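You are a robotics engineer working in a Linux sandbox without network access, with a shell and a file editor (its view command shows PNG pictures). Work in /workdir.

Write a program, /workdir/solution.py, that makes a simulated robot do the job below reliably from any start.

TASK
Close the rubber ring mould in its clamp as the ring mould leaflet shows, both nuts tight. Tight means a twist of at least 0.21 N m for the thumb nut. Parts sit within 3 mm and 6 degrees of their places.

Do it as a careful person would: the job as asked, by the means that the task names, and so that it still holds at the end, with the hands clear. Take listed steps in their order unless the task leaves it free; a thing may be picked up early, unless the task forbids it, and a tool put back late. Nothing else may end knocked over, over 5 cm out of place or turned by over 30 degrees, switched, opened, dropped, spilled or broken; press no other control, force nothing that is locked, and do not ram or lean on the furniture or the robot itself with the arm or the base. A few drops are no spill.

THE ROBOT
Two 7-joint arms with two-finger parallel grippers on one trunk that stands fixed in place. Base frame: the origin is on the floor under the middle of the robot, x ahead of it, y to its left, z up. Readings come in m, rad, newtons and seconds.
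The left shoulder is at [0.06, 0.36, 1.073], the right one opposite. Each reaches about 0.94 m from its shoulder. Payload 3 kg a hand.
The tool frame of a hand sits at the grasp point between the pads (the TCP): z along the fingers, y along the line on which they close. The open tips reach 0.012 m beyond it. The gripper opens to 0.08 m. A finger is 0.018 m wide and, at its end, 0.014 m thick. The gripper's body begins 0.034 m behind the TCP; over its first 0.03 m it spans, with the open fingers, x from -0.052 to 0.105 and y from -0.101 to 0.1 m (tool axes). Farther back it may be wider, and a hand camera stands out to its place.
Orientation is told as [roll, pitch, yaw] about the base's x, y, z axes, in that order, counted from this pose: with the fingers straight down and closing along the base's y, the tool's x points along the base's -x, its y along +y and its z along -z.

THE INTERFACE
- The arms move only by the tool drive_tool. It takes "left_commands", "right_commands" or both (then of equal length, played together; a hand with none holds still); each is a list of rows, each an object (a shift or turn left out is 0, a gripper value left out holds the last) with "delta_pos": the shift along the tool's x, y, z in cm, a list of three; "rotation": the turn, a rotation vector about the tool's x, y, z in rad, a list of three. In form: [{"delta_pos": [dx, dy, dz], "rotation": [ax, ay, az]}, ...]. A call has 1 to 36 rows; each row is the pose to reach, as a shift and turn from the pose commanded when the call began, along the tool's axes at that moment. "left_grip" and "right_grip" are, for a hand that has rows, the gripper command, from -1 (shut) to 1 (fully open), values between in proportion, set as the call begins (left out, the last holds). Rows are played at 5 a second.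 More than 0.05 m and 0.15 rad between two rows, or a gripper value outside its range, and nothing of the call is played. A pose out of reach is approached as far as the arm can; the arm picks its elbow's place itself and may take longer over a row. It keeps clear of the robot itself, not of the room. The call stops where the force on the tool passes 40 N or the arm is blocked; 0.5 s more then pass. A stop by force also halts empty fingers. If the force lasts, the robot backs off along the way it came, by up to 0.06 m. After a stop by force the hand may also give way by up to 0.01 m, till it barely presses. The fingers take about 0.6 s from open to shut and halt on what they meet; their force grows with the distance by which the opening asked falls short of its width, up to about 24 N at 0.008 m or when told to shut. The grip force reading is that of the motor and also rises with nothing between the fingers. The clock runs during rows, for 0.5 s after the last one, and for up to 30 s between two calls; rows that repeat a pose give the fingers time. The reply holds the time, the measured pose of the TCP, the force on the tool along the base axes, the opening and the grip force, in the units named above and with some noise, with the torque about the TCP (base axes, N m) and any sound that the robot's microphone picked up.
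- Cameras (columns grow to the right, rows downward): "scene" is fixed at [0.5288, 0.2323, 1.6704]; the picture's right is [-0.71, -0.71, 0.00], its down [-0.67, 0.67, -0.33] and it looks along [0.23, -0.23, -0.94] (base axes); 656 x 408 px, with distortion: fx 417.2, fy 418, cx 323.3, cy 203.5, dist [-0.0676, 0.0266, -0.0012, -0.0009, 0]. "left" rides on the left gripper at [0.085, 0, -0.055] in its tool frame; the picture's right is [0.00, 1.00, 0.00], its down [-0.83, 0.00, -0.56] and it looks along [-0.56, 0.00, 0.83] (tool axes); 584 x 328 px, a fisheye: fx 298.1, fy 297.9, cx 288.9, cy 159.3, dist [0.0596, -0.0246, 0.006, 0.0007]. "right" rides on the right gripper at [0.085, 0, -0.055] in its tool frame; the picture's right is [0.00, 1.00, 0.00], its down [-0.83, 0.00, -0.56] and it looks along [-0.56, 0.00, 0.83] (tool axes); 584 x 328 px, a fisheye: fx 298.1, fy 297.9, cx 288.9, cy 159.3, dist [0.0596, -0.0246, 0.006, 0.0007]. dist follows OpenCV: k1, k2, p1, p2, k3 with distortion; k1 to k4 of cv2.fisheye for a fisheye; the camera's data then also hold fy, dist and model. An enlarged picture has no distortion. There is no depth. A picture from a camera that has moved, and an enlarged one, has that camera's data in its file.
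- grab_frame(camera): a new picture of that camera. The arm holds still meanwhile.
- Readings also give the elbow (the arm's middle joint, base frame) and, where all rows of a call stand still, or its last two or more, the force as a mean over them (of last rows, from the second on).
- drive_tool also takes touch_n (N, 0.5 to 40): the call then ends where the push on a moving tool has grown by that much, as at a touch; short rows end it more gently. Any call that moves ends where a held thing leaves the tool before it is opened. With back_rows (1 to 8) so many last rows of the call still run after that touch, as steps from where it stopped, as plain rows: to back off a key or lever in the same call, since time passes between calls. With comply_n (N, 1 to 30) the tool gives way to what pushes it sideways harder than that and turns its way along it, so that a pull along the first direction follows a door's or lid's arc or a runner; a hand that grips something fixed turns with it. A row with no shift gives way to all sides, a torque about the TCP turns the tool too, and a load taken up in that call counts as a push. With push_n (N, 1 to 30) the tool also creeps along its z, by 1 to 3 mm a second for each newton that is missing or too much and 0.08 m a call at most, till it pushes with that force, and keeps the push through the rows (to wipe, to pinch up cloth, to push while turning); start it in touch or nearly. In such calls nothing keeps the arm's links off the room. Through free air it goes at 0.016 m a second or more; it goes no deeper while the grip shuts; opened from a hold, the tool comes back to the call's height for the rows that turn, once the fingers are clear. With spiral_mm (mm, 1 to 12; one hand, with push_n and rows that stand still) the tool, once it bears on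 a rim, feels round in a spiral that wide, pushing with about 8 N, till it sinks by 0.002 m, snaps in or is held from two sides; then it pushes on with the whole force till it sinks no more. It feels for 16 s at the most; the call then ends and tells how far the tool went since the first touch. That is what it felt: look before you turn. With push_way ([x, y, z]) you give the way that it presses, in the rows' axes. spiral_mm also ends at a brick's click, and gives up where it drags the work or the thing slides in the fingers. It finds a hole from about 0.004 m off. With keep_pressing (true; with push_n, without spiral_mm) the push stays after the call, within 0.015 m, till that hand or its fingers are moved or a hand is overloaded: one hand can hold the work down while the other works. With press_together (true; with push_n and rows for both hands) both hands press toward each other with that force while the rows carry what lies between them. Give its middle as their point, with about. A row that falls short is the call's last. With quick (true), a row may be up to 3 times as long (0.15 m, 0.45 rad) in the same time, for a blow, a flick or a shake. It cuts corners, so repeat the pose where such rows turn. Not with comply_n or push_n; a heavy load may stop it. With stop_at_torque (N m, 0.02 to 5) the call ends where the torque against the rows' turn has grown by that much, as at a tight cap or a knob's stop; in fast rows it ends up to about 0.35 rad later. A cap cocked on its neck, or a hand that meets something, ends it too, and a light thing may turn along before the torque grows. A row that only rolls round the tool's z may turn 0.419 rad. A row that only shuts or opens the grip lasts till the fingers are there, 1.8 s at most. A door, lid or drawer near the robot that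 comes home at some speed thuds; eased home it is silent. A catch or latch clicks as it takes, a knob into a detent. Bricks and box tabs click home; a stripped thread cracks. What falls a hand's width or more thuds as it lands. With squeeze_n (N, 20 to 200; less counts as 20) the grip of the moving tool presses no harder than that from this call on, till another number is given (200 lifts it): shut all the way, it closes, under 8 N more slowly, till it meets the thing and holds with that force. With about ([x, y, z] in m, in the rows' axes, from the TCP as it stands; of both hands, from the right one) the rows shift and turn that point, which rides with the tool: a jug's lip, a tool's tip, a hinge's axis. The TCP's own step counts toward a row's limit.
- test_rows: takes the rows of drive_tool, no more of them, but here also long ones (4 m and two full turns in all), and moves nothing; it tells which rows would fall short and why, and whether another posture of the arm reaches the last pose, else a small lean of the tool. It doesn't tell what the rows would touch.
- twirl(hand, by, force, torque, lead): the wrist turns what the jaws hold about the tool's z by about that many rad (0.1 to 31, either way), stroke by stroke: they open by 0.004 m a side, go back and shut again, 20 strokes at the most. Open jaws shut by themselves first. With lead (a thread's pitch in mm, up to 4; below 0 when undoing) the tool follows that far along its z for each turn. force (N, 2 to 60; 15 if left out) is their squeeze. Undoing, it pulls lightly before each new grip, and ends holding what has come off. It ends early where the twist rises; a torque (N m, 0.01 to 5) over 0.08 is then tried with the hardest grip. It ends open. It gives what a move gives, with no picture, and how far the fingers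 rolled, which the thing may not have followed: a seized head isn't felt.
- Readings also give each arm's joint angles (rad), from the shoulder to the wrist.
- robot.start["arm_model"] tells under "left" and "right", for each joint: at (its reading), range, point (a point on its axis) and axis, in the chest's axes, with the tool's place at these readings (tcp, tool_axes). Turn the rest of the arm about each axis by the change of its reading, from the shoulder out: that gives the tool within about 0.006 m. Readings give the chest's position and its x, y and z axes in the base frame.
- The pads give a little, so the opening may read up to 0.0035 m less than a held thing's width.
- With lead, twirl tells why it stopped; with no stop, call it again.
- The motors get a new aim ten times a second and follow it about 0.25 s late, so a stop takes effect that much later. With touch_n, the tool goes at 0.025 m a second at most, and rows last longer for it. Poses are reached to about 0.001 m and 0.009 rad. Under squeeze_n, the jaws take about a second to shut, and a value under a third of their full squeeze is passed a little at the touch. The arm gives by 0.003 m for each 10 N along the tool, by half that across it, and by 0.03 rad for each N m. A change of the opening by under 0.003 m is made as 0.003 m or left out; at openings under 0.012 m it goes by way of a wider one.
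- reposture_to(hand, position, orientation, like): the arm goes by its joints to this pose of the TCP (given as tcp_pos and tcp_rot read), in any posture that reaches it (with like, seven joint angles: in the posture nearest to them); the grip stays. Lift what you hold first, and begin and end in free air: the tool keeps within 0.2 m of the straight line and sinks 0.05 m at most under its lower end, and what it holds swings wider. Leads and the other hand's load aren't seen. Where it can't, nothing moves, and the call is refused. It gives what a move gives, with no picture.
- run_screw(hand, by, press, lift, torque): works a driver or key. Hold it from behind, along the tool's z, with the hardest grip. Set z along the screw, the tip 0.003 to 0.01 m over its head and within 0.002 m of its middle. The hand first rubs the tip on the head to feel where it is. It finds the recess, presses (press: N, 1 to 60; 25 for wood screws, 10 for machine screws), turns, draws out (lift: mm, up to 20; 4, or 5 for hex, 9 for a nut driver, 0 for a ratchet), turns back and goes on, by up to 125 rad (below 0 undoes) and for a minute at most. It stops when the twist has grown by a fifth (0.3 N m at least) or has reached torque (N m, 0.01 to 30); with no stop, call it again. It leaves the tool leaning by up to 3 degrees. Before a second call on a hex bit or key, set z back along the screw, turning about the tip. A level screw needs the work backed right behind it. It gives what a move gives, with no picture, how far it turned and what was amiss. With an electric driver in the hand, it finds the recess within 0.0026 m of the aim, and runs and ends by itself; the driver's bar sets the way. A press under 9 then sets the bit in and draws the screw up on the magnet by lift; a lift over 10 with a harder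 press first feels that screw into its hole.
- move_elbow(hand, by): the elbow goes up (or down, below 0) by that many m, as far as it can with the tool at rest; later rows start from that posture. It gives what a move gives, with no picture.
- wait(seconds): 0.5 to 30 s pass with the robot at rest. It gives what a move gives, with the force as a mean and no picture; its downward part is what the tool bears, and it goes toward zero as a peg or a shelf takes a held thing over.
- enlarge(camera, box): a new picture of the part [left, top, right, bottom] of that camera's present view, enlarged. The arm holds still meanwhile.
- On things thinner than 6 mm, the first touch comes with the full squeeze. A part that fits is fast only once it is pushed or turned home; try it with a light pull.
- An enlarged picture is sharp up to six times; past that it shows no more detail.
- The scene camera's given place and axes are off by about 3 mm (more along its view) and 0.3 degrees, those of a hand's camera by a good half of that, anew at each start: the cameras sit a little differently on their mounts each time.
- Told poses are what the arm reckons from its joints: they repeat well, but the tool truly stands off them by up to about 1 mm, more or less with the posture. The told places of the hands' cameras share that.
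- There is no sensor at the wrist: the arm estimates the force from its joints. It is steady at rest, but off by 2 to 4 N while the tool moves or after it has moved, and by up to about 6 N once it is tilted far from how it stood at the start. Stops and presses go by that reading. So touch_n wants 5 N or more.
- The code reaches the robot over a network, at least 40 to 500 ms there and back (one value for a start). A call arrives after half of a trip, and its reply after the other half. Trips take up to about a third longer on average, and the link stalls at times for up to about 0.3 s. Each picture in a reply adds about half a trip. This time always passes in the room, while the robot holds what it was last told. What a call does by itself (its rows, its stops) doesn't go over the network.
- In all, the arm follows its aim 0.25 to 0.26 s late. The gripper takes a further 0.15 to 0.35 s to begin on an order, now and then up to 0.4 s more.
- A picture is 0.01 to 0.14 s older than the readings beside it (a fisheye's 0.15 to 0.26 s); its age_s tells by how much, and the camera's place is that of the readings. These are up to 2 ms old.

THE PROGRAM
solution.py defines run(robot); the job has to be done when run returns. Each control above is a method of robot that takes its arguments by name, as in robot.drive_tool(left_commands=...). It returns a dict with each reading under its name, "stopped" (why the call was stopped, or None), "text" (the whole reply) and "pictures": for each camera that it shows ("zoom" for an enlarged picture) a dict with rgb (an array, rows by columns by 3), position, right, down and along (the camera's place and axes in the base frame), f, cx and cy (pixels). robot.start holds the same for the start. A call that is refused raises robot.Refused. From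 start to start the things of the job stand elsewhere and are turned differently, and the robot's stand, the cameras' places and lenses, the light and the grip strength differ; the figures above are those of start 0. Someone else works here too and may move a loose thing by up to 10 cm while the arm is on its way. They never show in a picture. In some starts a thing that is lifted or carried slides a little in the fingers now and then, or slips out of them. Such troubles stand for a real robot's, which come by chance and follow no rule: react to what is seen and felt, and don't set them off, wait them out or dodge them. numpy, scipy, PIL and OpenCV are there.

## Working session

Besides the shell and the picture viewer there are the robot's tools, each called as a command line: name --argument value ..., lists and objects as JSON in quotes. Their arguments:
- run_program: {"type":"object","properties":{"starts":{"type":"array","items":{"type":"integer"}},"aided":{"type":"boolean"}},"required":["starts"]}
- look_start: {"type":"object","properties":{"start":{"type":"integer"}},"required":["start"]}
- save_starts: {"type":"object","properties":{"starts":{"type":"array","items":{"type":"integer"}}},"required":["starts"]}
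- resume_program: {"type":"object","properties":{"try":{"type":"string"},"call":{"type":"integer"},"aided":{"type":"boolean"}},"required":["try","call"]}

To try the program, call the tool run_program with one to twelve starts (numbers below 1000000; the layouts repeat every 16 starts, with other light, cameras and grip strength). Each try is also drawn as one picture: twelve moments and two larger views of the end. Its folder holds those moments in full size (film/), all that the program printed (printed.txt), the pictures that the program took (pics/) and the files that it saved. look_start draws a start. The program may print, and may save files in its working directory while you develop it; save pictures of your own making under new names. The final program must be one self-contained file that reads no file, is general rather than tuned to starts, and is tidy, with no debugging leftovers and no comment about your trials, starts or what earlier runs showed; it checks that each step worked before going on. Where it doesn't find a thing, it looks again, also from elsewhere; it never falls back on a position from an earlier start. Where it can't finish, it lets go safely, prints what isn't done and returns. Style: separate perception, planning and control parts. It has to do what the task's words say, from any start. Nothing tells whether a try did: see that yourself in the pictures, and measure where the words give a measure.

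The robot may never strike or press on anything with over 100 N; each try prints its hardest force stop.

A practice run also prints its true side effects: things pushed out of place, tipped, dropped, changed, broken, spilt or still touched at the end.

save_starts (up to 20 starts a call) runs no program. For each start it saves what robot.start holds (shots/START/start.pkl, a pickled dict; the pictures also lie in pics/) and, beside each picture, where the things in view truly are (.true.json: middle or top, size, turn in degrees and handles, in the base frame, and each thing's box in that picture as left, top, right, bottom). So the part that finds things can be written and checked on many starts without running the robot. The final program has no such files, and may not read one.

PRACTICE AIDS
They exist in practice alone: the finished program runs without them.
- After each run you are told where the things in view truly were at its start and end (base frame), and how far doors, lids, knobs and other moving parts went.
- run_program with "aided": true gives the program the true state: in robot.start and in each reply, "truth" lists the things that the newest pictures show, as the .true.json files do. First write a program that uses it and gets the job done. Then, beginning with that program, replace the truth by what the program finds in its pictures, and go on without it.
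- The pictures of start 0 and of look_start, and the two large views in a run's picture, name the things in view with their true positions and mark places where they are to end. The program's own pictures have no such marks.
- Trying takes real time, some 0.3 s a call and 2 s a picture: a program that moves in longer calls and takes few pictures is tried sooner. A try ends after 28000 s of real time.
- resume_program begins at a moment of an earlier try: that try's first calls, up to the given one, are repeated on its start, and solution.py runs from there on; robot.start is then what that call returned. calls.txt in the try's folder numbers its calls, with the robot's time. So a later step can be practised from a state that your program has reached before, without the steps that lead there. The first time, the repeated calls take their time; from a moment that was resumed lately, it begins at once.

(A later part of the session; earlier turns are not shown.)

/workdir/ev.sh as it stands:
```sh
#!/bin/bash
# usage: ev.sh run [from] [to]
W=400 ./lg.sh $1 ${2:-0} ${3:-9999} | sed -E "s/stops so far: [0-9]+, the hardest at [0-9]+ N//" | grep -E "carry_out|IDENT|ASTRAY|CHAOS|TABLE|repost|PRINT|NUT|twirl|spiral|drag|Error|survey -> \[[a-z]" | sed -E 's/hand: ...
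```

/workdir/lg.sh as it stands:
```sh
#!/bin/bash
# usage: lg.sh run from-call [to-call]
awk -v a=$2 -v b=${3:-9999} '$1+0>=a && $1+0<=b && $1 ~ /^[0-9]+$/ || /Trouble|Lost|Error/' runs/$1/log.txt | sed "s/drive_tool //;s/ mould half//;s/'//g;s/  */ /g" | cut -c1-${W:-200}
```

run_program --starts '[100,101,102,103,104,105,106,107]'

```text
start 100: the program ran to its end; ended at 926 s after 284 calls; force stops 1, the hardest at 40 N; side effects: none; picture: runs/044_start100/film.png
truly, at the start (base frame, m): mould clamp middle [0.729, 0.117, 0.776], turned 162.0 degrees; yellow mould half middle [0.507, 0.245, 0.748], turned -46.0 degrees; pink mould half middle [0.7, -0.009, 0.748], turned 68.0 degrees; pressure plate middle [0.554, 0.003, 0.744], turned -71.0 degrees; slim brass core middle [0.779, 0.254, 0.751], turned -33.0 degrees; stout brass core middle [0.817, 0.241, 0.751], turned 173.0 degrees; brass sprue bush middle [0.527, 0.129, 0.757], turned -31.0 degrees; thumb nut middle [0.469, -0.045, 0.747], turned -11.0 degrees; thumb nut middle [0.508, -0.107, 0.747], turned 20.0 degrees; black case middle [0.58, 0.41, 0.749], turned -94.0 degrees; bush block middle [0.72, 0.24, 0.75], turned -90.0 degrees; orange case middle [0.67, 0.405, 0.749], turned -82.0 degrees; white card box right front ear middle [0.533, 0.492, 0.741], turned to -0.0 degrees (shut 90.0, open 0.0); white card box right side middle [0.618, 0.492, 0.741], turned to 0.0 degrees (shut 90.0, open 0.0); white card box right back ear middle [0.701, 0.492, 0.741], turned to 0.0 degrees (shut 90.0, open 0.0)
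truly, at the end (base frame, m): mould clamp middle [0.728, 0.116, 0.776], turned 162.0 degrees; yellow mould half middle [0.729, 0.116, 0.76], turned 161.0 degrees; pink mould half middle [0.729, 0.116, 0.776], turned 161.0 degrees; pressure plate middle [0.729, 0.116, 0.788], turned -18.0 degrees; slim brass core middle [0.745, 0.111, 0.771], turned -34.0 degrees; stout brass core middle [0.714, 0.121, 0.771], turned 171.0 degrees; brass sprue bush middle [0.735, 0.132, 0.789], turned -35.0 degrees; thumb nut middle [0.781, 0.099, 0.799], turned -55.0 degrees; thumb nut middle [0.675, 0.133, 0.799], turned -13.0 degrees; white card box inner wall middle [0.486, 0.6, 0.741], turned to 0.0 degrees (shut 90.0, open 0.0); white card box right front ear middle [0.533, 0.492, 0.741], turned to -0.0 degrees (shut 90.0, open 0.0); white card box wall top middle [0.51, 0.6, 0.741], turned to -0.0 degrees (shut 90.0, open 0.0); white card box front wall middle [0.535, 0.6, 0.741], turned to -0.0 degrees (shut 90.0, open 0.0); black case middle [0.58, 0.41, 0.749], turned -94.0 degrees; white card box right side middle [0.618, 0.492, 0.741], turned to 0.0 degrees (shut 90.0, open 0.0); white card box left front ear middle [0.533, 0.708, 0.741], turned to -0.0 degrees (shut 90.0, open 0.0)
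truly, parts that move: white card box right front ear turns from 90 (shut) to 0 (open) degrees: -0 at the start, -0 to -0 on the way, -0 at the end; white card box right side turns from 90 (shut) to 0 (open) degrees: 0 at the start, 0 to 0 on the way, 0 at the end; white card box right back ear turns from 90 (shut) to 0 (open) degrees: 0 at the start, 0 to 0 on the way, 0 at the end; white card box inner wall turns from 90 (shut) to 0 (open) degrees: 0 at the start, 0 to 0 on the way, 0 at the end; white card box wall top turns from 90 (shut) to 0 (open) degrees: -0 at the start, -0 to -0 on the way, -0 at the end; white card box front wall turns from 90 (shut) to 0 (open) degrees: -0 at the start, -0 to -0 on the way, -0 at the end; white card box left front ear turns from 90 (shut) to 0 (open) degrees: -0 at the start, -0 to -0 on the way, -0 at the end; white card box right lid wing turns from 90 (shut) to 0 (open) degrees: 0 at the start, 0 to 0 on the way, 0 at the end
284 The mould is closed and both nuts are tight.

start 101: the program ran to its end; ended at 1145 s after 322 calls; force stops 1, the hardest at 40 N; side effects: none; picture: runs/044_start101/film.png
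truly, at the start (base frame, m): mould clamp middle [0.743, -0.032, 0.776], turned 165.0 degrees; yellow mould half middle [0.675, 0.309, 0.748], turned -71.0 degrees; pink mould half middle [0.706, 0.101, 0.748], turned 86.0 degrees; pressure plate middle [0.568, 0.151, 0.744], turned -78.0 degrees; slim brass core middle [0.747, 0.318, 0.751], turned -178.0 degrees; stout brass core middle [0.902, 0.154, 0.751], turned 166.0 degrees; brass sprue bush middle [0.642, 0.185, 0.757], turned -60.0 degrees; thumb nut middle [0.75, 0.214, 0.747], turned 41.0 degrees; thumb nut middle [0.6, -0.105, 0.747], turned 52.0 degrees; black case middle [0.68, 0.41, 0.749], turned -94.0 degrees; white card box right front ear middle [0.633, 0.492, 0.741], turned to -0.0 degrees (shut 90.0, open 0.0)
truly, at the end (base frame, m): mould clamp middle [0.695, -0.037, 0.776], turned 164.0 degrees; yellow mould half middle [0.694, -0.037, 0.76], turned 163.0 degrees; pink mould half middle [0.695, -0.037, 0.776], turned 163.0 degrees; pressure plate middle [0.695, -0.036, 0.788], turned -17.0 degrees; slim brass core middle [0.711, -0.042, 0.771], turned -175.0 degrees; stout brass core middle [0.679, -0.032, 0.771], turned 31.0 degrees; brass sprue bush middle [0.7, -0.021, 0.789], turned -62.0 degrees; thumb nut middle [0.641, -0.021, 0.799], turned -11.0 degrees; thumb nut middle [0.749, -0.053, 0.799], turned 2.0 degrees; white card box inner wall middle [0.586, 0.6, 0.741], turned to 0.0 degrees (shut 90.0, open 0.0); white card box wall top middle [0.61, 0.6, 0.741], turned to -0.0 degrees (shut 90.0, open 0.0); white card box right front ear middle [0.633, 0.492, 0.741], turned to -0.0 degrees (shut 90.0, open 0.0); white card box front wall middle [0.635, 0.6, 0.741], turned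 to -0.0 degrees (shut 90.0, open 0.0); black case middle [0.68, 0.41, 0.749], turned -94.0 degrees
truly, parts that move: white card box right front ear turns from 90 (shut) to 0 (open) degrees: -0 at the start, -0 to -0 on the way, -0 at the end; white card box inner wall turns from 90 (shut) to 0 (open) degrees: 0 at the start, 0 to 0 on the way, 0 at the end; white card box wall top turns from 90 (shut) to 0 (open) degrees: -0 at the start, -0 to -0 on the way, -0 at the end; white card box front wall turns from 90 (shut) to 0 (open) degrees: -0 at the start, -0 to -0 on the way, -0 at the end; white card box right side turns from 90 (shut) to 0 (open) degrees: 0 at the start, 0 to 0 on the way, 0 at the end; white card box right back ear turns from 90 (shut) to 0 (open) degrees: 0 at the start, 0 to 0 on the way, 0 at the end; white card box right lid wing turns from 90 (shut) to 0 (open) degrees: 0 at the start, 0 to 0 on the way, 0 at the end
170 Set back: the plate has moved on its studs.
322 The mould is closed and both nuts are tight.

start 102: the program ran to its end; ended at 1422 s after 401 calls; force stops 2, the hardest at 40 N; side effects: none; picture: runs/044_start102/film.png
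truly, at the start (base frame, m): mould clamp middle [0.759, -0.02, 0.776], turned -164.0 degrees; yellow mould half middle [0.795, -0.171, 0.748], turned -78.0 degrees; pink mould half middle [0.602, -0.073, 0.748], turned 81.0 degrees; pressure plate middle [0.513, -0.064, 0.744], turned 102.0 degrees; slim brass core middle [0.578, 0.089, 0.751], turned 96.0 degrees; stout brass core middle [0.642, 0.057, 0.751], turned 145.0 degrees; brass sprue bush middle [0.87, 0.13, 0.757], turned -90.0 degrees; thumb nut middle [0.711, -0.238, 0.747], turned -47.0 degrees; thumb nut middle [0.545, -0.212, 0.747], turned -30.0 degrees; black case middle [0.63, 0.26, 0.749], turned -94.0 degrees; white card box right front ear middle [0.583, 0.342, 0.741], turned to -0.0 degrees (shut 90.0, open 0.0); orange case middle [0.72, 0.255, 0.749], turned -82.0 degrees; white card box right side middle [0.668, 0.342, 0.741], turned to 0.0 degrees (shut 90.0, open 0.0); bush block middle [0.77, 0.09, 0.75], turned -90.0 degrees; white card box inner wall middle [0.536, 0.45, 0.741], turned to 0.0 degrees (shut 90.0, open 0.0); white card box right back ear middle [0.751, 0.342, 0.741], turned to 0.0 degrees (shut 90.0, open 0.0)
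truly, at the end (base frame, m): mould clamp middle [0.723, -0.025, 0.776], turned 155.0 degrees; yellow mould half middle [0.723, -0.024, 0.76], turned 155.0 degrees; pink mould half middle [0.723, -0.024, 0.776], turned 155.0 degrees; pressure plate middle [0.723, -0.025, 0.788], turned 155.0 degrees; slim brass core middle [0.738, -0.031, 0.771], turned -50.0 degrees; stout brass core middle [0.708, -0.017, 0.771], turned 150.0 degrees; brass sprue bush middle [0.731, -0.009, 0.789], turned -84.0 degrees; thumb nut middle [0.672, -0.001, 0.799], turned -109.0 degrees; thumb nut middle [0.774, -0.048, 0.799], turned -101.0 degrees; white card box inner wall middle [0.536, 0.45, 0.741], turned to 0.0 degrees (shut 90.0, open 0.0); white card box wall top middle [0.56, 0.45, 0.741], turned to -0.0 degrees (shut 90.0, open 0.0); white card box left front ear middle [0.583, 0.558, 0.741], turned to -0.0 degrees (shut 90.0, open 0.0); white card box front wall middle [0.585, 0.45, 0.741], turned to -0.0 degrees (shut 90.0, open 0.0); white card box right front ear middle [0.583, 0.342, 0.741], turned to -0.0 degrees (shut 90.0, open 0.0); red case middle [0.63, 0.64, 0.749], turned -85.0 degrees; white card box middle [0.668, 0.45, 0.741], turned -90.0 degrees
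truly, parts that move: white card box right front ear turns from 90 (shut) to 0 (open) degrees: -0 at the start, -0 to -0 on the way, -0 at the end; white card box right side turns from 90 (shut) to 0 (open) degrees: 0 at the start, 0 to 0 on the way, 0 at the end; white card box inner wall turns from 90 (shut) to 0 (open) degrees: 0 at the start, 0 to 0 on the way, 0 at the end; white card box right back ear turns from 90 (shut) to 0 (open) degrees: 0 at the start, 0 to 0 on the way, 0 at the end; white card box wall top turns from 90 (shut) to 0 (open) degrees: -0 at the start, -0 to -0 on the way, -0 at the end; white card box left front ear turns from 90 (shut) to 0 (open) degrees: -0 at the start, -0 to -0 on the way, -0 at the end; white card box front wall turns from 90 (shut) to 0 (open) degrees: -0 at the start, -0 to -0 on the way, -0 at the end; white card box right lid wing turns from 90 (shut) to 0 (open) degrees: 0 at the start, 0 to 0 on the way, 0 at the end
49 Set back: the right hand met something on its way.
70 Set back: the right hand met something on its way.
156 Set back: the part slipped out of the fingers.
211 Planning anew: the slim core lies otherwise than was planned for.
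401 The mould is closed and both nuts are tight.

start 103: the program ran to its end; ended at 1067 s after 314 calls; force stops 0; side effects: none; picture: runs/044_start103/film.png
truly, at the start (base frame, m): mould clamp middle [0.688, 0.02, 0.776], turned -165.0 degrees; yellow mould half middle [0.543, -0.004, 0.748], turned 15.0 degrees; pink mould half middle [0.62, -0.116, 0.748], turned -41.0 degrees; pressure plate middle [0.475, 0.147, 0.744], turned -81.0 degrees; slim brass core middle [0.458, 0.262, 0.751], turned -91.0 degrees; stout brass core middle [0.543, -0.119, 0.751], turned 146.0 degrees; brass sprue bush middle [0.71, 0.205, 0.757], turned 140.0 degrees; thumb nut middle [0.471, -0.135, 0.747], turned -5.0 degrees; thumb nut middle [0.745, -0.182, 0.747], turned 157.0 degrees; orange case middle [0.62, 0.305, 0.749], turned -82.0 degrees; black case middle [0.53, 0.31, 0.749], turned -94.0 degrees; white card box right side middle [0.568, 0.392, 0.741], turned to 0.0 degrees (shut 90.0, open 0.0); white card box right back ear middle [0.651, 0.392, 0.741], turned to 0.0 degrees (shut 90.0, open 0.0); white card box right front ear middle [0.483, 0.392, 0.741], turned to -0.0 degrees (shut 90.0, open 0.0); white card box middle [0.568, 0.5, 0.741], turned -90.0 degrees; white card box right lid wing middle [0.732, 0.402, 0.741], turned to 0.0 degrees (shut 90.0, open 0.0)
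truly, at the end (base frame, m): mould clamp middle [0.677, 0.021, 0.776], turned -165.0 degrees; yellow mould half middle [0.677, 0.021, 0.76], turned -165.0 degrees; pink mould half middle [0.678, 0.021, 0.776], turned -165.0 degrees; pressure plate middle [0.677, 0.021, 0.788], turned -165.0 degrees; slim brass core middle [0.694, 0.025, 0.771], turned -89.0 degrees; stout brass core middle [0.662, 0.017, 0.771], turned 145.0 degrees; brass sprue bush middle [0.673, 0.038, 0.789], turned 140.0 degrees; thumb nut middle [0.731, 0.035, 0.799], turned -23.0 degrees; thumb nut middle [0.623, 0.006, 0.799], turned 118.0 degrees; white card box inner wall middle [0.436, 0.5, 0.741], turned to 0.0 degrees (shut 90.0, open 0.0); white card box wall top middle [0.46, 0.5, 0.741], turned to -0.0 degrees (shut 90.0, open 0.0); white card box front wall middle [0.485, 0.5, 0.741], turned to -0.0 degrees (shut 90.0, open 0.0); white card box left front ear middle [0.483, 0.608, 0.741], turned to -0.0 degrees (shut 90.0, open 0.0); white card box right front ear middle [0.483, 0.392, 0.741], turned to -0.0 degrees (shut 90.0, open 0.0); white card box middle [0.568, 0.5, 0.741], turned -90.0 degrees; white card box left side middle [0.568, 0.608, 0.741], turned to 0.0 degrees (shut 90.0, open 0.0)
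truly, parts that move: white card box right side turns from 90 (shut) to 0 (open) degrees: 0 at the start, 0 to 0 on the way, 0 at the end; white card box right back ear turns from 90 (shut) to 0 (open) degrees: 0 at the start, 0 to 0 on the way, 0 at the end; white card box right front ear turns from 90 (shut) to 0 (open) degrees: -0 at the start, -0 to -0 on the way, -0 at the end; white card box right lid wing turns from 90 (shut) to 0 (open) degrees: 0 at the start, 0 to 0 on the way, 0 at the end; white card box inner wall turns from 90 (shut) to 0 (open) degrees: 0 at the start, 0 to 0 on the way, 0 at the end; white card box wall top turns from 90 (shut) to 0 (open) degrees: -0 at the start, -0 to -0 on the way, -0 at the end; white card box front wall turns from 90 (shut) to 0 (open) degrees: -0 at the start, -0 to -0 on the way, -0 at the end; white card box left front ear turns from 90 (shut) to 0 (open) degrees: -0 at the start, -0 to -0 on the way, -0 at the end
42 Set back: the yellow mould half is not where it was.
314 The mould is closed and both nuts are tight.

start 104: the program ran to its end; ended at 924 s after 255 calls; force stops 0; side effects: none; picture: runs/044_start104/film.png
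truly, at the start (base frame, m): mould clamp middle [0.567, 0.009, 0.776], turned -114.0 degrees; yellow mould half middle [0.711, 0.236, 0.748], turned -19.0 degrees; pink mould half middle [0.714, -0.097, 0.748], turned -52.0 degrees; pressure plate middle [0.414, 0.083, 0.744], turned 80.0 degrees; slim brass core middle [0.707, 0.05, 0.751], turned -46.0 degrees; stout brass core middle [0.462, -0.139, 0.751], turned 25.0 degrees; brass sprue bush middle [0.637, -0.117, 0.757], turned -92.0 degrees; thumb nut middle [0.417, -0.087, 0.747], turned 27.0 degrees; thumb nut middle [0.575, -0.171, 0.747], turned -150.0 degrees; bush block middle [0.67, 0.14, 0.75], turned -90.0 degrees; black case middle [0.53, 0.31, 0.749], turned -94.0 degrees; orange case middle [0.62, 0.305, 0.749], turned -82.0 degrees; white card box right side middle [0.568, 0.392, 0.741], turned to 0.0 degrees (shut 90.0, open 0.0); white card box right front ear middle [0.483, 0.392, 0.741], turned to -0.0 degrees (shut 90.0, open 0.0); white card box right back ear middle [0.651, 0.392, 0.741], turned to 0.0 degrees (shut 90.0, open 0.0); ring mould leaflet middle [0.887, 0.107, 0.873], turned -92.0 degrees
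truly, at the end (base frame, m): mould clamp middle [0.566, 0.01, 0.776], turned -114.0 degrees; yellow mould half middle [0.566, 0.009, 0.76], turned -114.0 degrees; pink mould half middle [0.567, 0.01, 0.776], turned -114.0 degrees; pressure plate middle [0.566, 0.01, 0.788], turned 66.0 degrees; slim brass core middle [0.573, 0.025, 0.771], turned -115.0 degrees; stout brass core middle [0.56, -0.005, 0.771], turned 32.0 degrees; brass sprue bush middle [0.551, 0.017, 0.789], turned -86.0 degrees; thumb nut middle [0.588, 0.061, 0.799], turned -6.0 degrees; thumb nut middle [0.543, -0.041, 0.799], turned -175.0 degrees; white card box inner wall middle [0.436, 0.5, 0.741], turned to 0.0 degrees (shut 90.0, open 0.0); white card box wall top middle [0.46, 0.5, 0.741], turned to -0.0 degrees (shut 90.0, open 0.0); white card box front wall middle [0.485, 0.5, 0.741], turned to -0.0 degrees (shut 90.0, open 0.0); white card box left front ear middle [0.483, 0.608, 0.741], turned to -0.0 degrees (shut 90.0, open 0.0); white card box right front ear middle [0.483, 0.392, 0.741], turned to -0.0 degrees (shut 90.0, open 0.0); white card box middle [0.568, 0.5, 0.741], turned -90.0 degrees; white card box left side middle [0.568, 0.608, 0.741], turned to 0.0 degrees (shut 90.0, open 0.0)
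truly, parts that move: white card box right side turns from 90 (shut) to 0 (open) degrees: 0 at the start, 0 to 0 on the way, 0 at the end; white card box right front ear turns from 90 (shut) to 0 (open) degrees: -0 at the start, -0 to -0 on the way, -0 at the end; white card box right back ear turns from 90 (shut) to 0 (open) degrees: 0 at the start, 0 to 0 on the way, 0 at the end; white card box inner wall turns from 90 (shut) to 0 (open) degrees: 0 at the start, 0 to 0 on the way, 0 at the end; white card box wall top turns from 90 (shut) to 0 (open) degrees: -0 at the start, -0 to -0 on the way, -0 at the end; white card box front wall turns from 90 (shut) to 0 (open) degrees: -0 at the start, -0 to -0 on the way, -0 at the end; white card box left front ear turns from 90 (shut) to 0 (open) degrees: -0 at the start, -0 to -0 on the way, -0 at the end; white card box left side turns from 90 (shut) to 0 (open) degrees: 0 at the start, 0 to 0 on the way, 0 at the end
255 The mould is closed and both nuts are tight.

start 105: the program ran to its end; ended at 1254 s after 334 calls; force stops 0; side effects: none; picture: runs/044_start105/film.png
truly, at the start (base frame, m): mould clamp middle [0.725, 0.063, 0.776], turned -87.0 degrees; yellow mould half middle [0.534, 0.032, 0.748], turned -69.0 degrees; pink mould half middle [0.728, -0.109, 0.748], turned 93.0 degrees; pressure plate middle [0.625, 0.238, 0.744], turned -118.0 degrees; slim brass core middle [0.809, 0.039, 0.751], turned -24.0 degrees; stout brass core middle [0.506, 0.238, 0.751], turned -26.0 degrees; brass sprue bush middle [0.588, 0.124, 0.757], turned -15.0 degrees; thumb nut middle [0.547, -0.118, 0.747], turned 142.0 degrees; thumb nut middle [0.811, 0.121, 0.747], turned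 45.0 degrees; black case middle [0.63, 0.36, 0.749], turned -94.0 degrees; white card box right front ear middle [0.583, 0.442, 0.741], turned to -0.0 degrees (shut 90.0, open 0.0); orange case middle [0.72, 0.355, 0.749], turned -82.0 degrees; white card box right side middle [0.668, 0.442, 0.741], turned to 0.0 degrees (shut 90.0, open 0.0); white card box inner wall middle [0.536, 0.55, 0.741], turned to 0.0 degrees (shut 90.0, open 0.0); white card box wall top middle [0.56, 0.55, 0.741], turned to -0.0 degrees (shut 90.0, open 0.0); white card box front wall middle [0.585, 0.55, 0.741], turned to -0.0 degrees (shut 90.0, open 0.0)
truly, at the end (base frame, m): mould clamp middle [0.724, 0.062, 0.776], turned -88.0 degrees; yellow mould half middle [0.725, 0.062, 0.76], turned -88.0 degrees; pink mould half middle [0.724, 0.062, 0.776], turned -89.0 degrees; pressure plate middle [0.724, 0.062, 0.788], turned -89.0 degrees; slim brass core middle [0.724, 0.079, 0.771], turned 67.0 degrees; stout brass core middle [0.725, 0.046, 0.771], turned -24.0 degrees; brass sprue bush middle [0.708, 0.061, 0.789], turned -13.0 degrees; thumb nut middle [0.722, 0.118, 0.799], turned 129.0 degrees; thumb nut middle [0.725, 0.006, 0.799], turned -18.0 degrees; white card box inner wall middle [0.536, 0.55, 0.741], turned to 0.0 degrees (shut 90.0, open 0.0); white card box wall top middle [0.56, 0.55, 0.741], turned to -0.0 degrees (shut 90.0, open 0.0); white card box right front ear middle [0.583, 0.442, 0.741], turned to -0.0 degrees (shut 90.0, open 0.0); white card box front wall middle [0.585, 0.55, 0.741], turned to -0.0 degrees (shut 90.0, open 0.0); white card box left front ear middle [0.583, 0.658, 0.741], turned to -0.0 degrees (shut 90.0, open 0.0); black case middle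 [0.63, 0.36, 0.749], turned -94.0 degrees; white card box middle [0.668, 0.55, 0.741], turned -90.0 degrees
truly, parts that move: white card box right front ear turns from 90 (shut) to 0 (open) degrees: -0 at the start, -0 to -0 on the way, -0 at the end; white card box right side turns from 90 (shut) to 0 (open) degrees: 0 at the start, 0 to 0 on the way, 0 at the end; white card box inner wall turns from 90 (shut) to 0 (open) degrees: 0 at the start, 0 to 0 on the way, 0 at the end; white card box wall top turns from 90 (shut) to 0 (open) degrees: -0 at the start, -0 to -0 on the way, -0 at the end; white card box front wall turns from 90 (shut) to 0 (open) degrees: -0 at the start, -0 to -0 on the way, -0 at the end; white card box left front ear turns from 90 (shut) to 0 (open) degrees: -0 at the start, -0 to -0 on the way, -0 at the end; white card box right back ear turns from 90 (shut) to 0 (open) degrees: 0 at the start, 0 to 0 on the way, 0 at the end; white card box right lid wing turns from 90 (shut) to 0 (open) degrees: 0 at the start, 0 to 0 on the way, 0 at the end
162 Set back: the pressure plate is not where it was.
334 The mould is closed and both nuts are tight.

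start 106: the program ran to its end; ended at 1640 s after 522 calls; force stops 0; side effects: none; picture: runs/044_start106/film.png
truly, at the start (base frame, m): mould clamp middle [0.636, 0.107, 0.776], turned -84.0 degrees; yellow mould half middle [0.503, 0.242, 0.748], turned 140.0 degrees; pink mould half middle [0.743, 0.003, 0.748], turned -79.0 degrees; pressure plate middle [0.534, 0.029, 0.744], turned 90.0 degrees; slim brass core middle [0.478, -0.055, 0.751], turned -135.0 degrees; stout brass core middle [0.597, 0.277, 0.751], turned -164.0 degrees; brass sprue bush middle [0.803, 0.243, 0.757], turned -175.0 degrees; thumb nut middle [0.516, 0.157, 0.747], turned 70.0 degrees; thumb nut middle [0.65, -0.017, 0.747], turned -163.0 degrees; black case middle [0.58, 0.41, 0.749], turned -94.0 degrees; orange case middle [0.67, 0.405, 0.749], turned -82.0 degrees; bush block middle [0.72, 0.24, 0.75], turned -90.0 degrees; white card box right front ear middle [0.533, 0.492, 0.741], turned to -0.0 degrees (shut 90.0, open 0.0); white card box right side middle [0.618, 0.492, 0.741], turned to 0.0 degrees (shut 90.0, open 0.0); white card box right back ear middle [0.701, 0.492, 0.741], turned to 0.0 degrees (shut 90.0, open 0.0); white card box right lid wing middle [0.782, 0.502, 0.741], turned to 0.0 degrees (shut 90.0, open 0.0)
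truly, at the end (base frame, m): mould clamp middle [0.635, 0.106, 0.776], turned -84.0 degrees; yellow mould half middle [0.635, 0.106, 0.76], turned -84.0 degrees; pink mould half middle [0.635, 0.106, 0.776], turned -84.0 degrees; pressure plate middle [0.635, 0.106, 0.788], turned 96.0 degrees; slim brass core middle [0.634, 0.123, 0.771], turned -130.0 degrees; stout brass core middle [0.637, 0.09, 0.771], turned -161.0 degrees; brass sprue bush middle [0.619, 0.103, 0.789], turned -167.0 degrees; thumb nut middle [0.64, 0.051, 0.799], turned 20.0 degrees; thumb nut middle [0.629, 0.162, 0.799], turned -172.0 degrees; white card box inner wall middle [0.486, 0.6, 0.741], turned to 0.0 degrees (shut 90.0, open 0.0); white card box right front ear middle [0.533, 0.492, 0.741], turned to -0.0 degrees (shut 90.0, open 0.0); white card box wall top middle [0.51, 0.6, 0.741], turned to -0.0 degrees (shut 90.0, open 0.0); white card box front wall middle [0.535, 0.6, 0.741], turned to -0.0 degrees (shut 90.0, open 0.0); black case middle [0.58, 0.41, 0.749], turned -94.0 degrees; white card box right side middle [0.618, 0.492, 0.741], turned to 0.0 degrees (shut 90.0, open 0.0); white card box left front ear middle [0.533, 0.708, 0.741], turned to -0.0 degrees (shut 90.0, open 0.0)
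truly, parts that move: white card box right front ear turns from 90 (shut) to 0 (open) degrees: -0 at the start, -0 to -0 on the way, -0 at the end; white card box right side turns from 90 (shut) to 0 (open) degrees: 0 at the start, 0 to 0 on the way, 0 at the end; white card box right back ear turns from 90 (shut) to 0 (open) degrees: 0 at the start, 0 to 0 on the way, 0 at the end; white card box right lid wing turns from 90 (shut) to 0 (open) degrees: 0 at the start, 0 to 0 on the way, 0 at the end; white card box inner wall turns from 90 (shut) to 0 (open) degrees: 0 at the start, 0 to 0 on the way, 0 at the end; white card box wall top turns from 90 (shut) to 0 (open) degrees: -0 at the start, -0 to -0 on the way, -0 at the end; white card box front wall turns from 90 (shut) to 0 (open) degrees: -0 at the start, -0 to -0 on the way, -0 at the end; white card box left front ear turns from 90 (shut) to 0 (open) degrees: -0 at the start, -0 to -0 on the way, -0 at the end
74 Set back: the part slipped out of the fingers.
165 Set back: the slim core was not found.
180 Set back: the slim core cannot be brought to its place.
229 Set back: the slim core was not found.
273 Set back: the slim core is not where it was.
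376 Set back: the thumb nut is not where it was.
522 The mould is closed and both nuts are tight.

start 107: the program ran to its end; ended at 1050 s after 273 calls; force stops 0; side effects: none; picture: runs/044_start107/film.png
truly, at the start (base frame, m): mould clamp middle [0.683, -0.018, 0.776], turned -99.0 degrees; yellow mould half middle [0.725, 0.226, 0.748], turned -105.0 degrees; pink mould half middle [0.76, -0.159, 0.748], turned -155.0 degrees; pressure plate middle [0.501, 0.021, 0.744], turned -76.0 degrees; slim brass core middle [0.571, 0.056, 0.751], turned -108.0 degrees; stout brass core middle [0.615, 0.206, 0.751], turned 99.0 degrees; brass sprue bush middle [0.513, -0.034, 0.757], turned -54.0 degrees; thumb nut middle [0.509, -0.197, 0.747], turned 155.0 degrees; thumb nut middle [0.586, -0.044, 0.747], turned 154.0 degrees; orange case middle [0.67, 0.305, 0.749], turned -82.0 degrees; black case middle [0.58, 0.31, 0.749], turned -94.0 degrees; white card box right side middle [0.618, 0.392, 0.741], turned to 0.0 degrees (shut 90.0, open 0.0); white card box right back ear middle [0.701, 0.392, 0.741], turned to 0.0 degrees (shut 90.0, open 0.0); white card box right front ear middle [0.533, 0.392, 0.741], turned to -0.0 degrees (shut 90.0, open 0.0); bush block middle [0.72, 0.14, 0.75], turned -90.0 degrees; white card box right lid wing middle [0.782, 0.402, 0.741], turned to 0.0 degrees (shut 90.0, open 0.0)
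truly, at the end (base frame, m): mould clamp middle [0.676, -0.02, 0.776], turned -102.0 degrees; yellow mould half middle [0.676, -0.02, 0.76], turned -103.0 degrees; pink mould half middle [0.675, -0.021, 0.776], turned -103.0 degrees; pressure plate middle [0.677, -0.021, 0.788], turned -102.0 degrees; slim brass core middle [0.679, -0.004, 0.771], turned -110.0 degrees; stout brass core middle [0.672, -0.036, 0.771], turned 103.0 degrees; brass sprue bush middle [0.659, -0.018, 0.789], turned -52.0 degrees; thumb nut middle [0.664, -0.075, 0.799], turned 75.0 degrees; thumb nut middle [0.688, 0.035, 0.799], turned 119.0 degrees; white card box inner wall middle [0.486, 0.5, 0.741], turned to 0.0 degrees (shut 90.0, open 0.0); white card box wall top middle [0.51, 0.5, 0.741], turned to -0.0 degrees (shut 90.0, open 0.0); white card box front wall middle [0.535, 0.5, 0.741], turned to -0.0 degrees (shut 90.0, open 0.0); white card box right front ear middle [0.533, 0.392, 0.741], turned to -0.0 degrees (shut 90.0, open 0.0); white card box left front ear middle [0.533, 0.608, 0.741], turned to -0.0 degrees (shut 90.0, open 0.0); white card box middle [0.618, 0.5, 0.741], turned -90.0 degrees; white card box right side middle [0.618, 0.392, 0.741], turned to 0.0 degrees (shut 90.0, open 0.0)
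truly, parts that move: white card box right side turns from 90 (shut) to 0 (open) degrees: 0 at the start, 0 to 0 on the way, 0 at the end; white card box right back ear turns from 90 (shut) to 0 (open) degrees: 0 at the start, 0 to 0 on the way, 0 at the end; white card box right front ear turns from 90 (shut) to 0 (open) degrees: -0 at the start, -0 to -0 on the way, -0 at the end; white card box right lid wing turns from 90 (shut) to 0 (open) degrees: 0 at the start, 0 to 0 on the way, 0 at the end; white card box inner wall turns from 90 (shut) to 0 (open) degrees: 0 at the start, 0 to 0 on the way, 0 at the end; white card box wall top turns from 90 (shut) to 0 (open) degrees: -0 at the start, -0 to -0 on the way, -0 at the end; white card box front wall turns from 90 (shut) to 0 (open) degrees: -0 at the start, -0 to -0 on the way, -0 at the end; white card box left front ear turns from 90 (shut) to 0 (open) degrees: -0 at the start, -0 to -0 on the way, -0 at the end
273 The mould is closed and both nuts are tight.
```

```bash
cd /workdir; head -14 /tmp/ar2.txt; grep False /tmp/ar2.txt; grep -H "passed its limit" runs/044*/log.txt | sed -E 's/runs\///;s/\/log.txt//;s/drive_tool //;s/j3=.*limit//;s/\(the readings.*//' | cut -c1-170; W=170 ./lg.sh 044_start101 160 170 | awk '!/fit pressure plate/ || ++n<14' 
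```

```text
(np.False_, '039_start82', 400, 'sprue bush', 0.05, 0.0, 104)
(np.True_, '039_start90', 547, 'thumb nut', 0.53, 0.91, 1)
(np.True_, '039_start90', 432, 'pink mould half', 0.72, 1.0, 0)
(np.True_, '039_start90', 339, 'pink mould half', 0.74, 0.97, 0)
(np.True_, '038_start88', 252, 'pink mould half', 0.76, 0.97, 1)
(np.True_, '039_start92', 95, 'yellow mould half', 0.76, 0.89, 0)
(np.True_, '039_start92', 366, 'pink mould half', 0.76, 0.99, 1)
(np.True_, '038_start88', 71, 'yellow mould half', 0.77, 0.99, 1)
(np.True_, '039_start88', 246, 'pink mould half', 0.78, 0.98, 1)
(np.True_, '039_start90', 73, 'yellow mould half', 0.78, 0.98, 1)
(np.True_, '039_start91', 104, 'yellow mould half', 0.78, 0.96, 1)
(np.True_, '038_start82', 72, 'yellow mould half', 0.79, 0.95, 2)
(np.True_, '038_start83', 74, 'yellow mould half', 0.79, 0.97, 2)
(np.True_, '038_start83', 251, 'pink mould half', 0.79, 0.92, 1)
(np.False_, '039_start82', 400, 'sprue bush', 0.05, 0.0, 104)
(np.False_, '038_start83', 341, 'pressure plate', 1.0, 1.0, 121)
(np.False_, '038_start83', 461, 'thumb nut', 1.23, 0.73, 19)
044_start100:146   255   l n=5 {'push_n': 12.0} p=[729.9 116.5 781.7] F=[ 0.2  0.5 -0.3] Mz=0.13 w=47.9/40  at 40 N 
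044_start101:308  1110   l n=10 {'touch_n': 7.0} p=[698.4 -19.8 806.5] F=[ 0.  -0.3  1.1] Mz=0.39 w=14.9/29  at 40 N 
044_start102: 68   196   r n=20 {} p=[735.3 -46.7 764.3] F=[0.3 0.4 0.9] Mz=0.25 w=63.5/26  at 40 N 
044_start102:398  1412   l n=17 {'push_n': 30.0} p=[732.6  -7.7 820.3] F=[1.  0.9 3. ] Mz=-0.12 w=0.7/0  at 40 N 
160 332 fit clamp v1 sup=0.91 d=[-0.2 0.2 -0.3] r=[ 0. -0. -0.] 
160 332 fit clamp v1 sup=0.91 d=[-0. -0. -0.] r=[ 0. -0. 0.] 
160 332 fit pressure plate v1 sup=0.49 d=[1.3 0.3 4.2] r=[0. 0. 0.8] 
160 332 fit pressure plate v1 sup=0.49 d=[1.3 0.3 1.7] r=[0. 0. 0.8] 
160 332 fit pressure plate v1 sup=0.50 d=[ 1.3 0.3 -0.7] r=[0. 0. 0.8] 
160 332 fit pressure plate v1 sup=0.44 d=[ 1.2 -0.3 -2. ] r=[ 0. 0. -1.5] 
160 332 fit pressure plate v1 sup=0.43 d=[-0.6 -0.6 -0.9] r=[ 0. 0. -1.6] 
160 332 fit pressure plate v1 sup=0.43 d=[-0.6 -0.6 -3.4] r=[ 0. 0. -1.6] 
160 332 fit pressure plate v1 sup=0.28 d=[ 0.2 2.1 -2.8] r=[-0. -0. 1.4] 
160 332 fit pressure plate v1 sup=0.15 d=[ 0.5 -0.7 2.5] r=[0. 0. 1.8] 
160 332 fit pressure plate v1 sup=0.33 d=[ 1.8 -1. 2.8] r=[-0. -0. 0.2] 
160 332 fit pressure plate v1 sup=0.33 d=[-1. -0.2 0.3] r=[-0. -0. 0.2] 
160 332 fit pressure plate v1 sup=0.32 d=[-1. -0.2 -2.2] r=[-0. -0. 0.2] 
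160 332 fit pressure plate v1 sup=0.19 d=[-0.1 0.6 -1.8] r=[0. 0. 0.] 
160 332 fit pressure plate v1 sup=0.96 d=[-1. 0.2 -0.5] r=[ 1.4 5.2 -1.1] 
160 332 INPLACE pressure plate True mounted=True [(4.2, 0, 0.49), (4.2, 0, 0.49), (3.7, 5, 0.96)]
160 332 carry_out thumb nut left cost=0.0 host=clamp tilt=[0.0, 0.0]
161 339 r n=28 {right_grip: 1.0} p=[ 380. -501.5 1071.3] F=[-0.2 0.7 -0.5] Mz=0.12 w=79.9/0 j3=0.35 j7=-0.63 ez=1.37 | 
162 341 reposture_to r n=0 {hand: right, position: [0.38, -0.5002, 1.073], orientation: [0.0, 0.0, 0.0], like: [-0.41, -0.5, 0.0, 2.5, 0.0, 1.1, -0.41]} p=[ 379.3 -500.4 
163 345 l n=17 {left_grip: -0.07} p=[748.1 214.7 802.1] F=[-0.8 0.5 1.3] Mz=0.04 w=36.6/0 j3=0.32 j7=-0.66 ez=1.22 | 
164 345 fit thumb nut v1 sup=0.93 d=[ 1. -0.4 -0.1] r=[-0. 0. -3.6] 
164 345 fit thumb nut v1 sup=0.93 d=[ 1. -0.4 -0.1] r=[-0. 0. 11.4] 
165 347 l n=4 {} p=[750.2 214.8 773.2] F=[-0.3 -0.4 1.5] Mz=0.13 w=36.6/0 j3=0.33 j7=-0.72 ez=1.20 | 
166 348 l n=6 {touch_n: 7.0} p=[749.5 214.2 757.6] F=[-0.7 -0.8 2.8] Mz=0.33 w=36.6/0 j3=0.31 j7=-0.71 ez=1.19 | 
167 350 l n=1 {left_grip: -1.0} p=[749.7 214.4 757.9] F=[-0.4 -0.8 1.9] Mz=0.36 w=28.1/28 j3=0.31 j7=-0.71 ez=1.19 | 
167 350 line_up 
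168 351 l n=4 {} p=[749.1 213.9 772.6] F=[ 0.5 -1.5 -0.6] Mz=-0.09 w=28.1/28 j3=0.32 j7=-0.71 ez=1.20 | 
169 356 l n=15 {} p=[590.2 -49.4 867.3] F=[1.2 0.4 0. ] Mz=0.17 w=28.1/28 j3=0.43 j7=-0.19 ez=1.27 | 
170 356 PRINT Set back: the plate has moved on its studs.
170 356 put_back 
```

```bash
cd /workdir && W=190 ./lg.sh 044_start102 38 51 ; W=190 ./lg.sh 044_start102 62 71
```

```text
 38 110 l n=17 {left_grip: 1.0} p=[497.5 -79.8 842.9] F=[ 0.9 -0.2 0. ] Mz=0.04 w=80.0/0 j3=-0.30 j7=1.39 ez=1.30 | 
 39 110 MOUNT [-2.2 -0. -0.4] [-0.3 -0.7 0. ] z=740.2 sup=1.00
 39 110 calibrate -> None
 39 110 slide 
 40 119 l n=20 {left_grip: 1.0} p=[ 379.7 500.2 1073.2] F=[-0.2 -0.3 -0.3] Mz=0.07 w=80.0/0 j3=-0.77 j7=0.11 ez=1.32 | 
 41 122 reposture_to l n=0 {hand: left, position: [0.3799, 0.5, 1.0731], orientation: [0.0, 0.0, 0.0], like: [-0.41, -0.5, 0.0, 2.5, 0.0, 1.1, -0.41]} p=[ 379.9 499.9 1072.9] F=[ 0.9 -0.1 0.
 42 127 r n=20 {right_grip: 0.75} p=[748.8 -19.3 849.1] F=[ 1. 1.5 -1.4] Mz=0.02 w=69.9/0 j3=0.39 j7=0.33 ez=1.17 | 
 43 127 fit clamp v1 sup=0.87 d=[-0.1 -0.5 -0.5] r=[-0. 0. -0.1] 
 44 130 r n=9 {} p=[750.4 -21.9 777.2] F=[ 2.9 1.3 -0.7] Mz=0.10 w=69.9/0 j3=0.39 j7=0.34 ez=1.13 | 
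 45 132 r n=4 {touch_n: 7.0} p=[750.8 -22.1 765.2] F=[ 2.5 2.2 -1.1] Mz=0.10 w=69.9/0 j3=0.39 j7=0.34 ez=1.12 | 
 46 134 r n=1 {right_grip: -1.0} p=[750.8 -22.2 765.3] F=[ 2.7 2. -0.9] Mz=0.14 w=61.9/26 j3=0.39 j7=0.34 ez=1.12 | 
 47 138 r n=16 {} p=[718.6 -57.7 765.3] F=[-1. 1.6 -0.3] Mz=0.42 w=49.2/24 j3=0.32 j7=0.75 ez=1.18 | stopped in row 14 (right hand): the held thing left the tool; the commanded pose is now t
 47 138 let_go 
 48 139 r n=1 {right_grip: 0.75} p=[718.7 -57.6 765.4] F=[ 0.8 1.9 -0.7] Mz=0.05 w=70.2/0 j3=0.32 j7=0.76 ez=1.18 | 
 49 142 r n=8 {} p=[718.6 -57.4 810.8] F=[ 2.8 1.5 -0.5] Mz=0.02 w=70.2/0 j3=0.33 j7=0.75 ez=1.21 | 
 49 142 PRINT Set back: the right hand met something on its way.
 50 143 r n=1 {right_grip: 0.95} p=[718.6 -57.5 810.6] F=[ 2.7 1.5 -0.5] Mz=0.02 w=78.2/0 j3=0.33 j7=0.75 ez=1.21 | 
 51 146 r n=7 {} p=[718.8 -57.5 844. ] F=[ 0.4 3.2 -0.5] Mz=0.09 w=78.2/0 j3=0.35 j7=0.74 ez=1.22 | 
 62 182 l n=16 {left_grip: 1.0} p=[ 379.5 500.3 1072.9] F=[ 1. -0.5 -0.6] Mz=-0.04 w=80.0/0 j3=0.13 j7=-0.49 ez=1.38 | 
 63 186 r n=19 {right_grip: 0.75} p=[741.4 -67.1 845.4] F=[ 0.8 -0.2 -1.7] Mz=0.03 w=70.2/0 j3=0.39 j7=0.43 ez=1.20 | 
 64 186 fit clamp v1 sup=0.85 d=[ 0.9 0.5 -0.2] r=[-0. 0. -0.2] 
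 65 190 r n=9 {} p=[741.2 -63.6 777.1] F=[2. 0.6 1.3] Mz=0.18 w=70.2/0 j3=0.35 j7=0.43 ez=1.17 | 
 66 191 r n=4 {touch_n: 7.0} p=[740.7 -64.2 764.9] F=[ 1. 0.8 -0.7] Mz=0.04 w=70.2/0 j3=0.35 j7=0.42 ez=1.16 | 
 67 193 r n=1 {right_grip: -1.0} p=[740.7 -64.2 765. ] F=[ 1. 0.8 -0.5] Mz=0.01 w=61.9/25 j3=0.35 j7=0.43 ez=1.16 | 
 68 196 r n=20 {} p=[735.3 -46.7 764.3] F=[0.3 0.4 0.9] Mz=0.25 w=63.5/26 j3=0.29 j7=0.75 ez=1.16 | stopped in row 9 (right hand): the force on the tool passed its limit at 40 N (the reading
 68 196 let_go 
 69 198 r n=1 {right_grip: 0.75} p=[735.5 -47.1 764.3] F=[1.1 0. 0.1] Mz=0.02 w=70.4/0 j3=0.29 j7=0.76 ez=1.16 | 
 70 200 r n=8 {} p=[735.3 -47.2 809.6] F=[ 0.6 1.7 -1.2] Mz=0.06 w=70.4/0 j3=0.30 j7=0.76 ez=1.19 | 
 70 200 PRINT Set back: the right hand met something on its way.
 71 202 r n=1 {right_grip: 0.96} p=[735.3 -47.2 809.5] F=[ 0.7 1.6 -1.2] Mz=0.05 w=78.4/0 j3=0.30 j7=0.76 ez=1.19 | 
```

```bash
cd /workdir && W=170 ./lg.sh 044_start101 153 159; W=170 ./ev.sh 044_start106 60 330 | grep -v repost; W=170 ./lg.sh 044_start101 305 309 | grep -v "fit "
```

```text
153 323 r n=8 {} p=[695. -34.7 842.7] F=[ 0.5 -0.6 -1.6] Mz=0.13 w=51.8/28 j3=0.66 j7=-2.07 ez=1.21 | 
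154 323 fit pressure plate v1 sup=0.91 d=[-0.3 -0.5 -0.1] r=[0. 0.7 0.1] 
154 323 fit clamp v1 sup=1.00 d=[ 0.1 -0.1 -0.2] r=[ 0. 0. -0.2] 
154 323 MEAS slid=[-0.3 -0.5 -0.1] off=[-0.8 0.1 43.5] r=[0.4 0.4 0.3]
154 323 push_home 
155 325 r n=3 {} p=[695.8 -35.5 832.3] F=[ 0. 0.2 -1.9] Mz=0.13 w=51.8/28 j3=0.64 j7=-2.06 ez=1.21 | 
156 328 r n=11 {touch_n: 7.0} p=[696.2 -34.9 802.8] F=[-0.6 -0.1 -0.2] Mz=0.10 w=51.8/28 j3=0.61 j7=-2.05 ez=1.19 | stopped in row 11 (right hand): TOUCH
157 328 fit pressure plate v1 sup=0.53 d=[ 0.9 -0.2 1.2] r=[ 0.2 0.7 -0. ] 
157 328 fit pressure plate v1 sup=0.55 d=[ 0.9 -0.2 4.2] r=[ 0.2 0.7 -0. ] 
157 328 fit pressure plate v1 sup=0.41 d=[-0.3 -0.1 3.8] r=[0.8 2.9 0.7] 
157 328 fit pressure plate v1 sup=0.51 d=[ 0.8 0. -1.3] r=[ 0.4 1.4 -0.3] 
157 328 fit pressure plate v1 sup=0.38 d=[-0.2 -0.2 6.4] r=[0.7 2.5 0.9] 
157 328 fit pressure plate v1 sup=0.30 d=[1.2 1.5 7.2] r=[-0.4 -1.7 -0.2] 
157 328 fit pressure plate v1 sup=0.54 d=[ 0.9 -0.2 1.1] r=[ 2.5 8.9 -0. ] 
157 328 fit pressure plate v1 sup=0.55 d=[ 0.9 -0.2 4.1] r=[ 2.5 8.9 -0. ] 
157 328 fit pressure plate v1 sup=0.22 d=[ 4.3 -0.4 3.9] r=[ 1.7 5.8 -0.7] 
157 328 fit pressure plate v1 sup=0.43 d=[-4.6 1.7 -0.7] r=[ 2.9 10.1 -0.4] 
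157 328 fit pressure plate v1 sup=0.26 d=[ 2.7 -0.3 5.4] r=[ 1.2 4.2 -0.1] 
157 328 fit pressure plate v1 sup=0.27 d=[ 2.8 -0.3 8. ] r=[ 1.1 3.9 -0.1] 
157 328 fit pressure plate v1 sup=0.92 d=[-0.4 0.8 0. ] r=[-1. -3.5 0.1] 
157 328 fit clamp v1 sup=0.84 d=[-0.1 -0.2 0. ] r=[ 0. -0. 0.1] 
157 328 fit clamp v1 sup=0.84 d=[ 0. -0. 0.1] r=[0. 0. 0.] 
157 328 MEAS slid=[-0.4 0.8 0. ] off=[0.2 0.7 3.5] r=[ 1. 5. -0.2]
157 328 let_go 
158 330 r n=1 {right_grip: 0.5} p=[695.9 -34.7 802.7] F=[-0.9 -0.4 -0.6] Mz=0.11 w=59.7/0 j3=0.61 j7=-2.04 ez=1.19 | 
159 332 r n=8 {} p=[695.7 -34.6 847.8] F=[-0.6 -0.3 0.3] Mz=0.00 w=59.7/0 j3=0.65 j7=-2.06 ez=1.22 | 
 65 157 carry_out stout core left cost=0.0 host=yellow tilt=[0.0, 0.0]
 74 181 PRINT Set back: the part slipped out of the fingers.
 86 204 survey -> [slim core]
100 243 survey -> [slim core]
104 260 IDENT slim core False [(stout core, array([594.6, 272.9, 740.3]), 0, ), (sprue bush, array([801.3, 241.6, 740.3]), 0, )]
106 263 IDENT slim core False [(stout core, array([594.6, 272.9, 740.3]), 0, ), (sprue bush, array([801.3, 241.6, 740.3]), 0, )]
116 286 ASTRAY stout core v5 spot=[594.6 272.9] True mid=[595.1 272.8 751.1] lean=0 roll=-0 []
127 320 ASTRAY slim core v5 spot=[635.5 105.6] False []
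136 344 ASTRAY slim core v4 spot=[682. 422.] False []
147 374 ASTRAY slim core v5 spot=[730. 256.] False []
147 374 carry_out stout core left cost=0.0 host=yellow tilt=[0.01, 0.0]
149 382 IDENT stout core True [(stout core, array([596. , 272. , 739.5]), 0, ), (sprue bush, array([801.3, 241.6, 740.3]), 0, )]
165 407 PRINT Set back: the slim core was not found.
180 441 PRINT Set back: the slim core cannot be brought to its place.
191 466 survey -> [slim core]
206 506 survey -> [slim core]
210 522 IDENT slim core False [(sprue bush, array([801.3, 241.5, 740.3]), 0, )]
212 525 IDENT slim core False [(sprue bush, array([801.3, 241.5, 740.3]), 0, )]
222 549 ASTRAY slim core v5 spot=[635.6 105.6] False []
229 571 ASTRAY slim core v3 spot=[682. 422.] False []
229 571 PRINT Set back: the slim core was not found.
239 595 survey -> [slim core]
255 644 carry_out thumb nut right cost=0.5 host=None tilt=[0.0, 0.0]
269 670 carry_out slim core left cost=2.1 host=yellow tilt=[0.0, 0.0]
273 682 IDENT slim core False [(slim core, array([703.5, 220.7, 740.4]), 0, ), (sprue bush, array([801.4, 241.7, 740.4]), 0, )]
273 682 PRINT Set back: the slim core is not where it was.
297 739 ASTRAY slim core v5 spot=[703.7 257.4] False []
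308 770 ASTRAY slim core v5 spot=[635.6 105.5] False []
319 795 ASTRAY slim core v5 spot=[478. -54.] True mid=[478. -55.6 751.5] lean=1 roll=-1 []
319 795 carry_out slim core left cost=0.0 host=yellow tilt=[0.01, 0.0]
305 1105 l n=7 {} p=[698.7 -20.3 841.2] F=[-1.7 -2. 1.5] Mz=0.00 w=14.9/28 j3=0.35 j7=-1.95 ez=1.20 | 
306 1105 MEAS slid=[-0.7 0.2 -0.4] off=[-0.4 0.1 34.6] r=[ 0.9 1. -0.4]
306 1105 push_home 
307 1107 l n=3 {} p=[698. -19.6 831.5] F=[-0.3 -1.4 1.2] Mz=0.17 w=14.9/28 j3=0.34 j7=-1.93 ez=1.20 | 
308 1110 l n=10 {touch_n: 7.0} p=[698.4 -19.8 806.5] F=[ 0. -0.3 1.1] Mz=0.39 w=14.9/29 j3=0.34 j7=-1.94 ez=1.19 | stopped in row 10 (left hand): the force on the tool pa
309 1112 l n=5 {push_n: 12.0} p=[699.3 -19.9 805.8] F=[-1.6 1.3 10.9] Mz=0.33 w=14.9/28 j3=0.34 j7=-1.94 ez=1.19 | 
```

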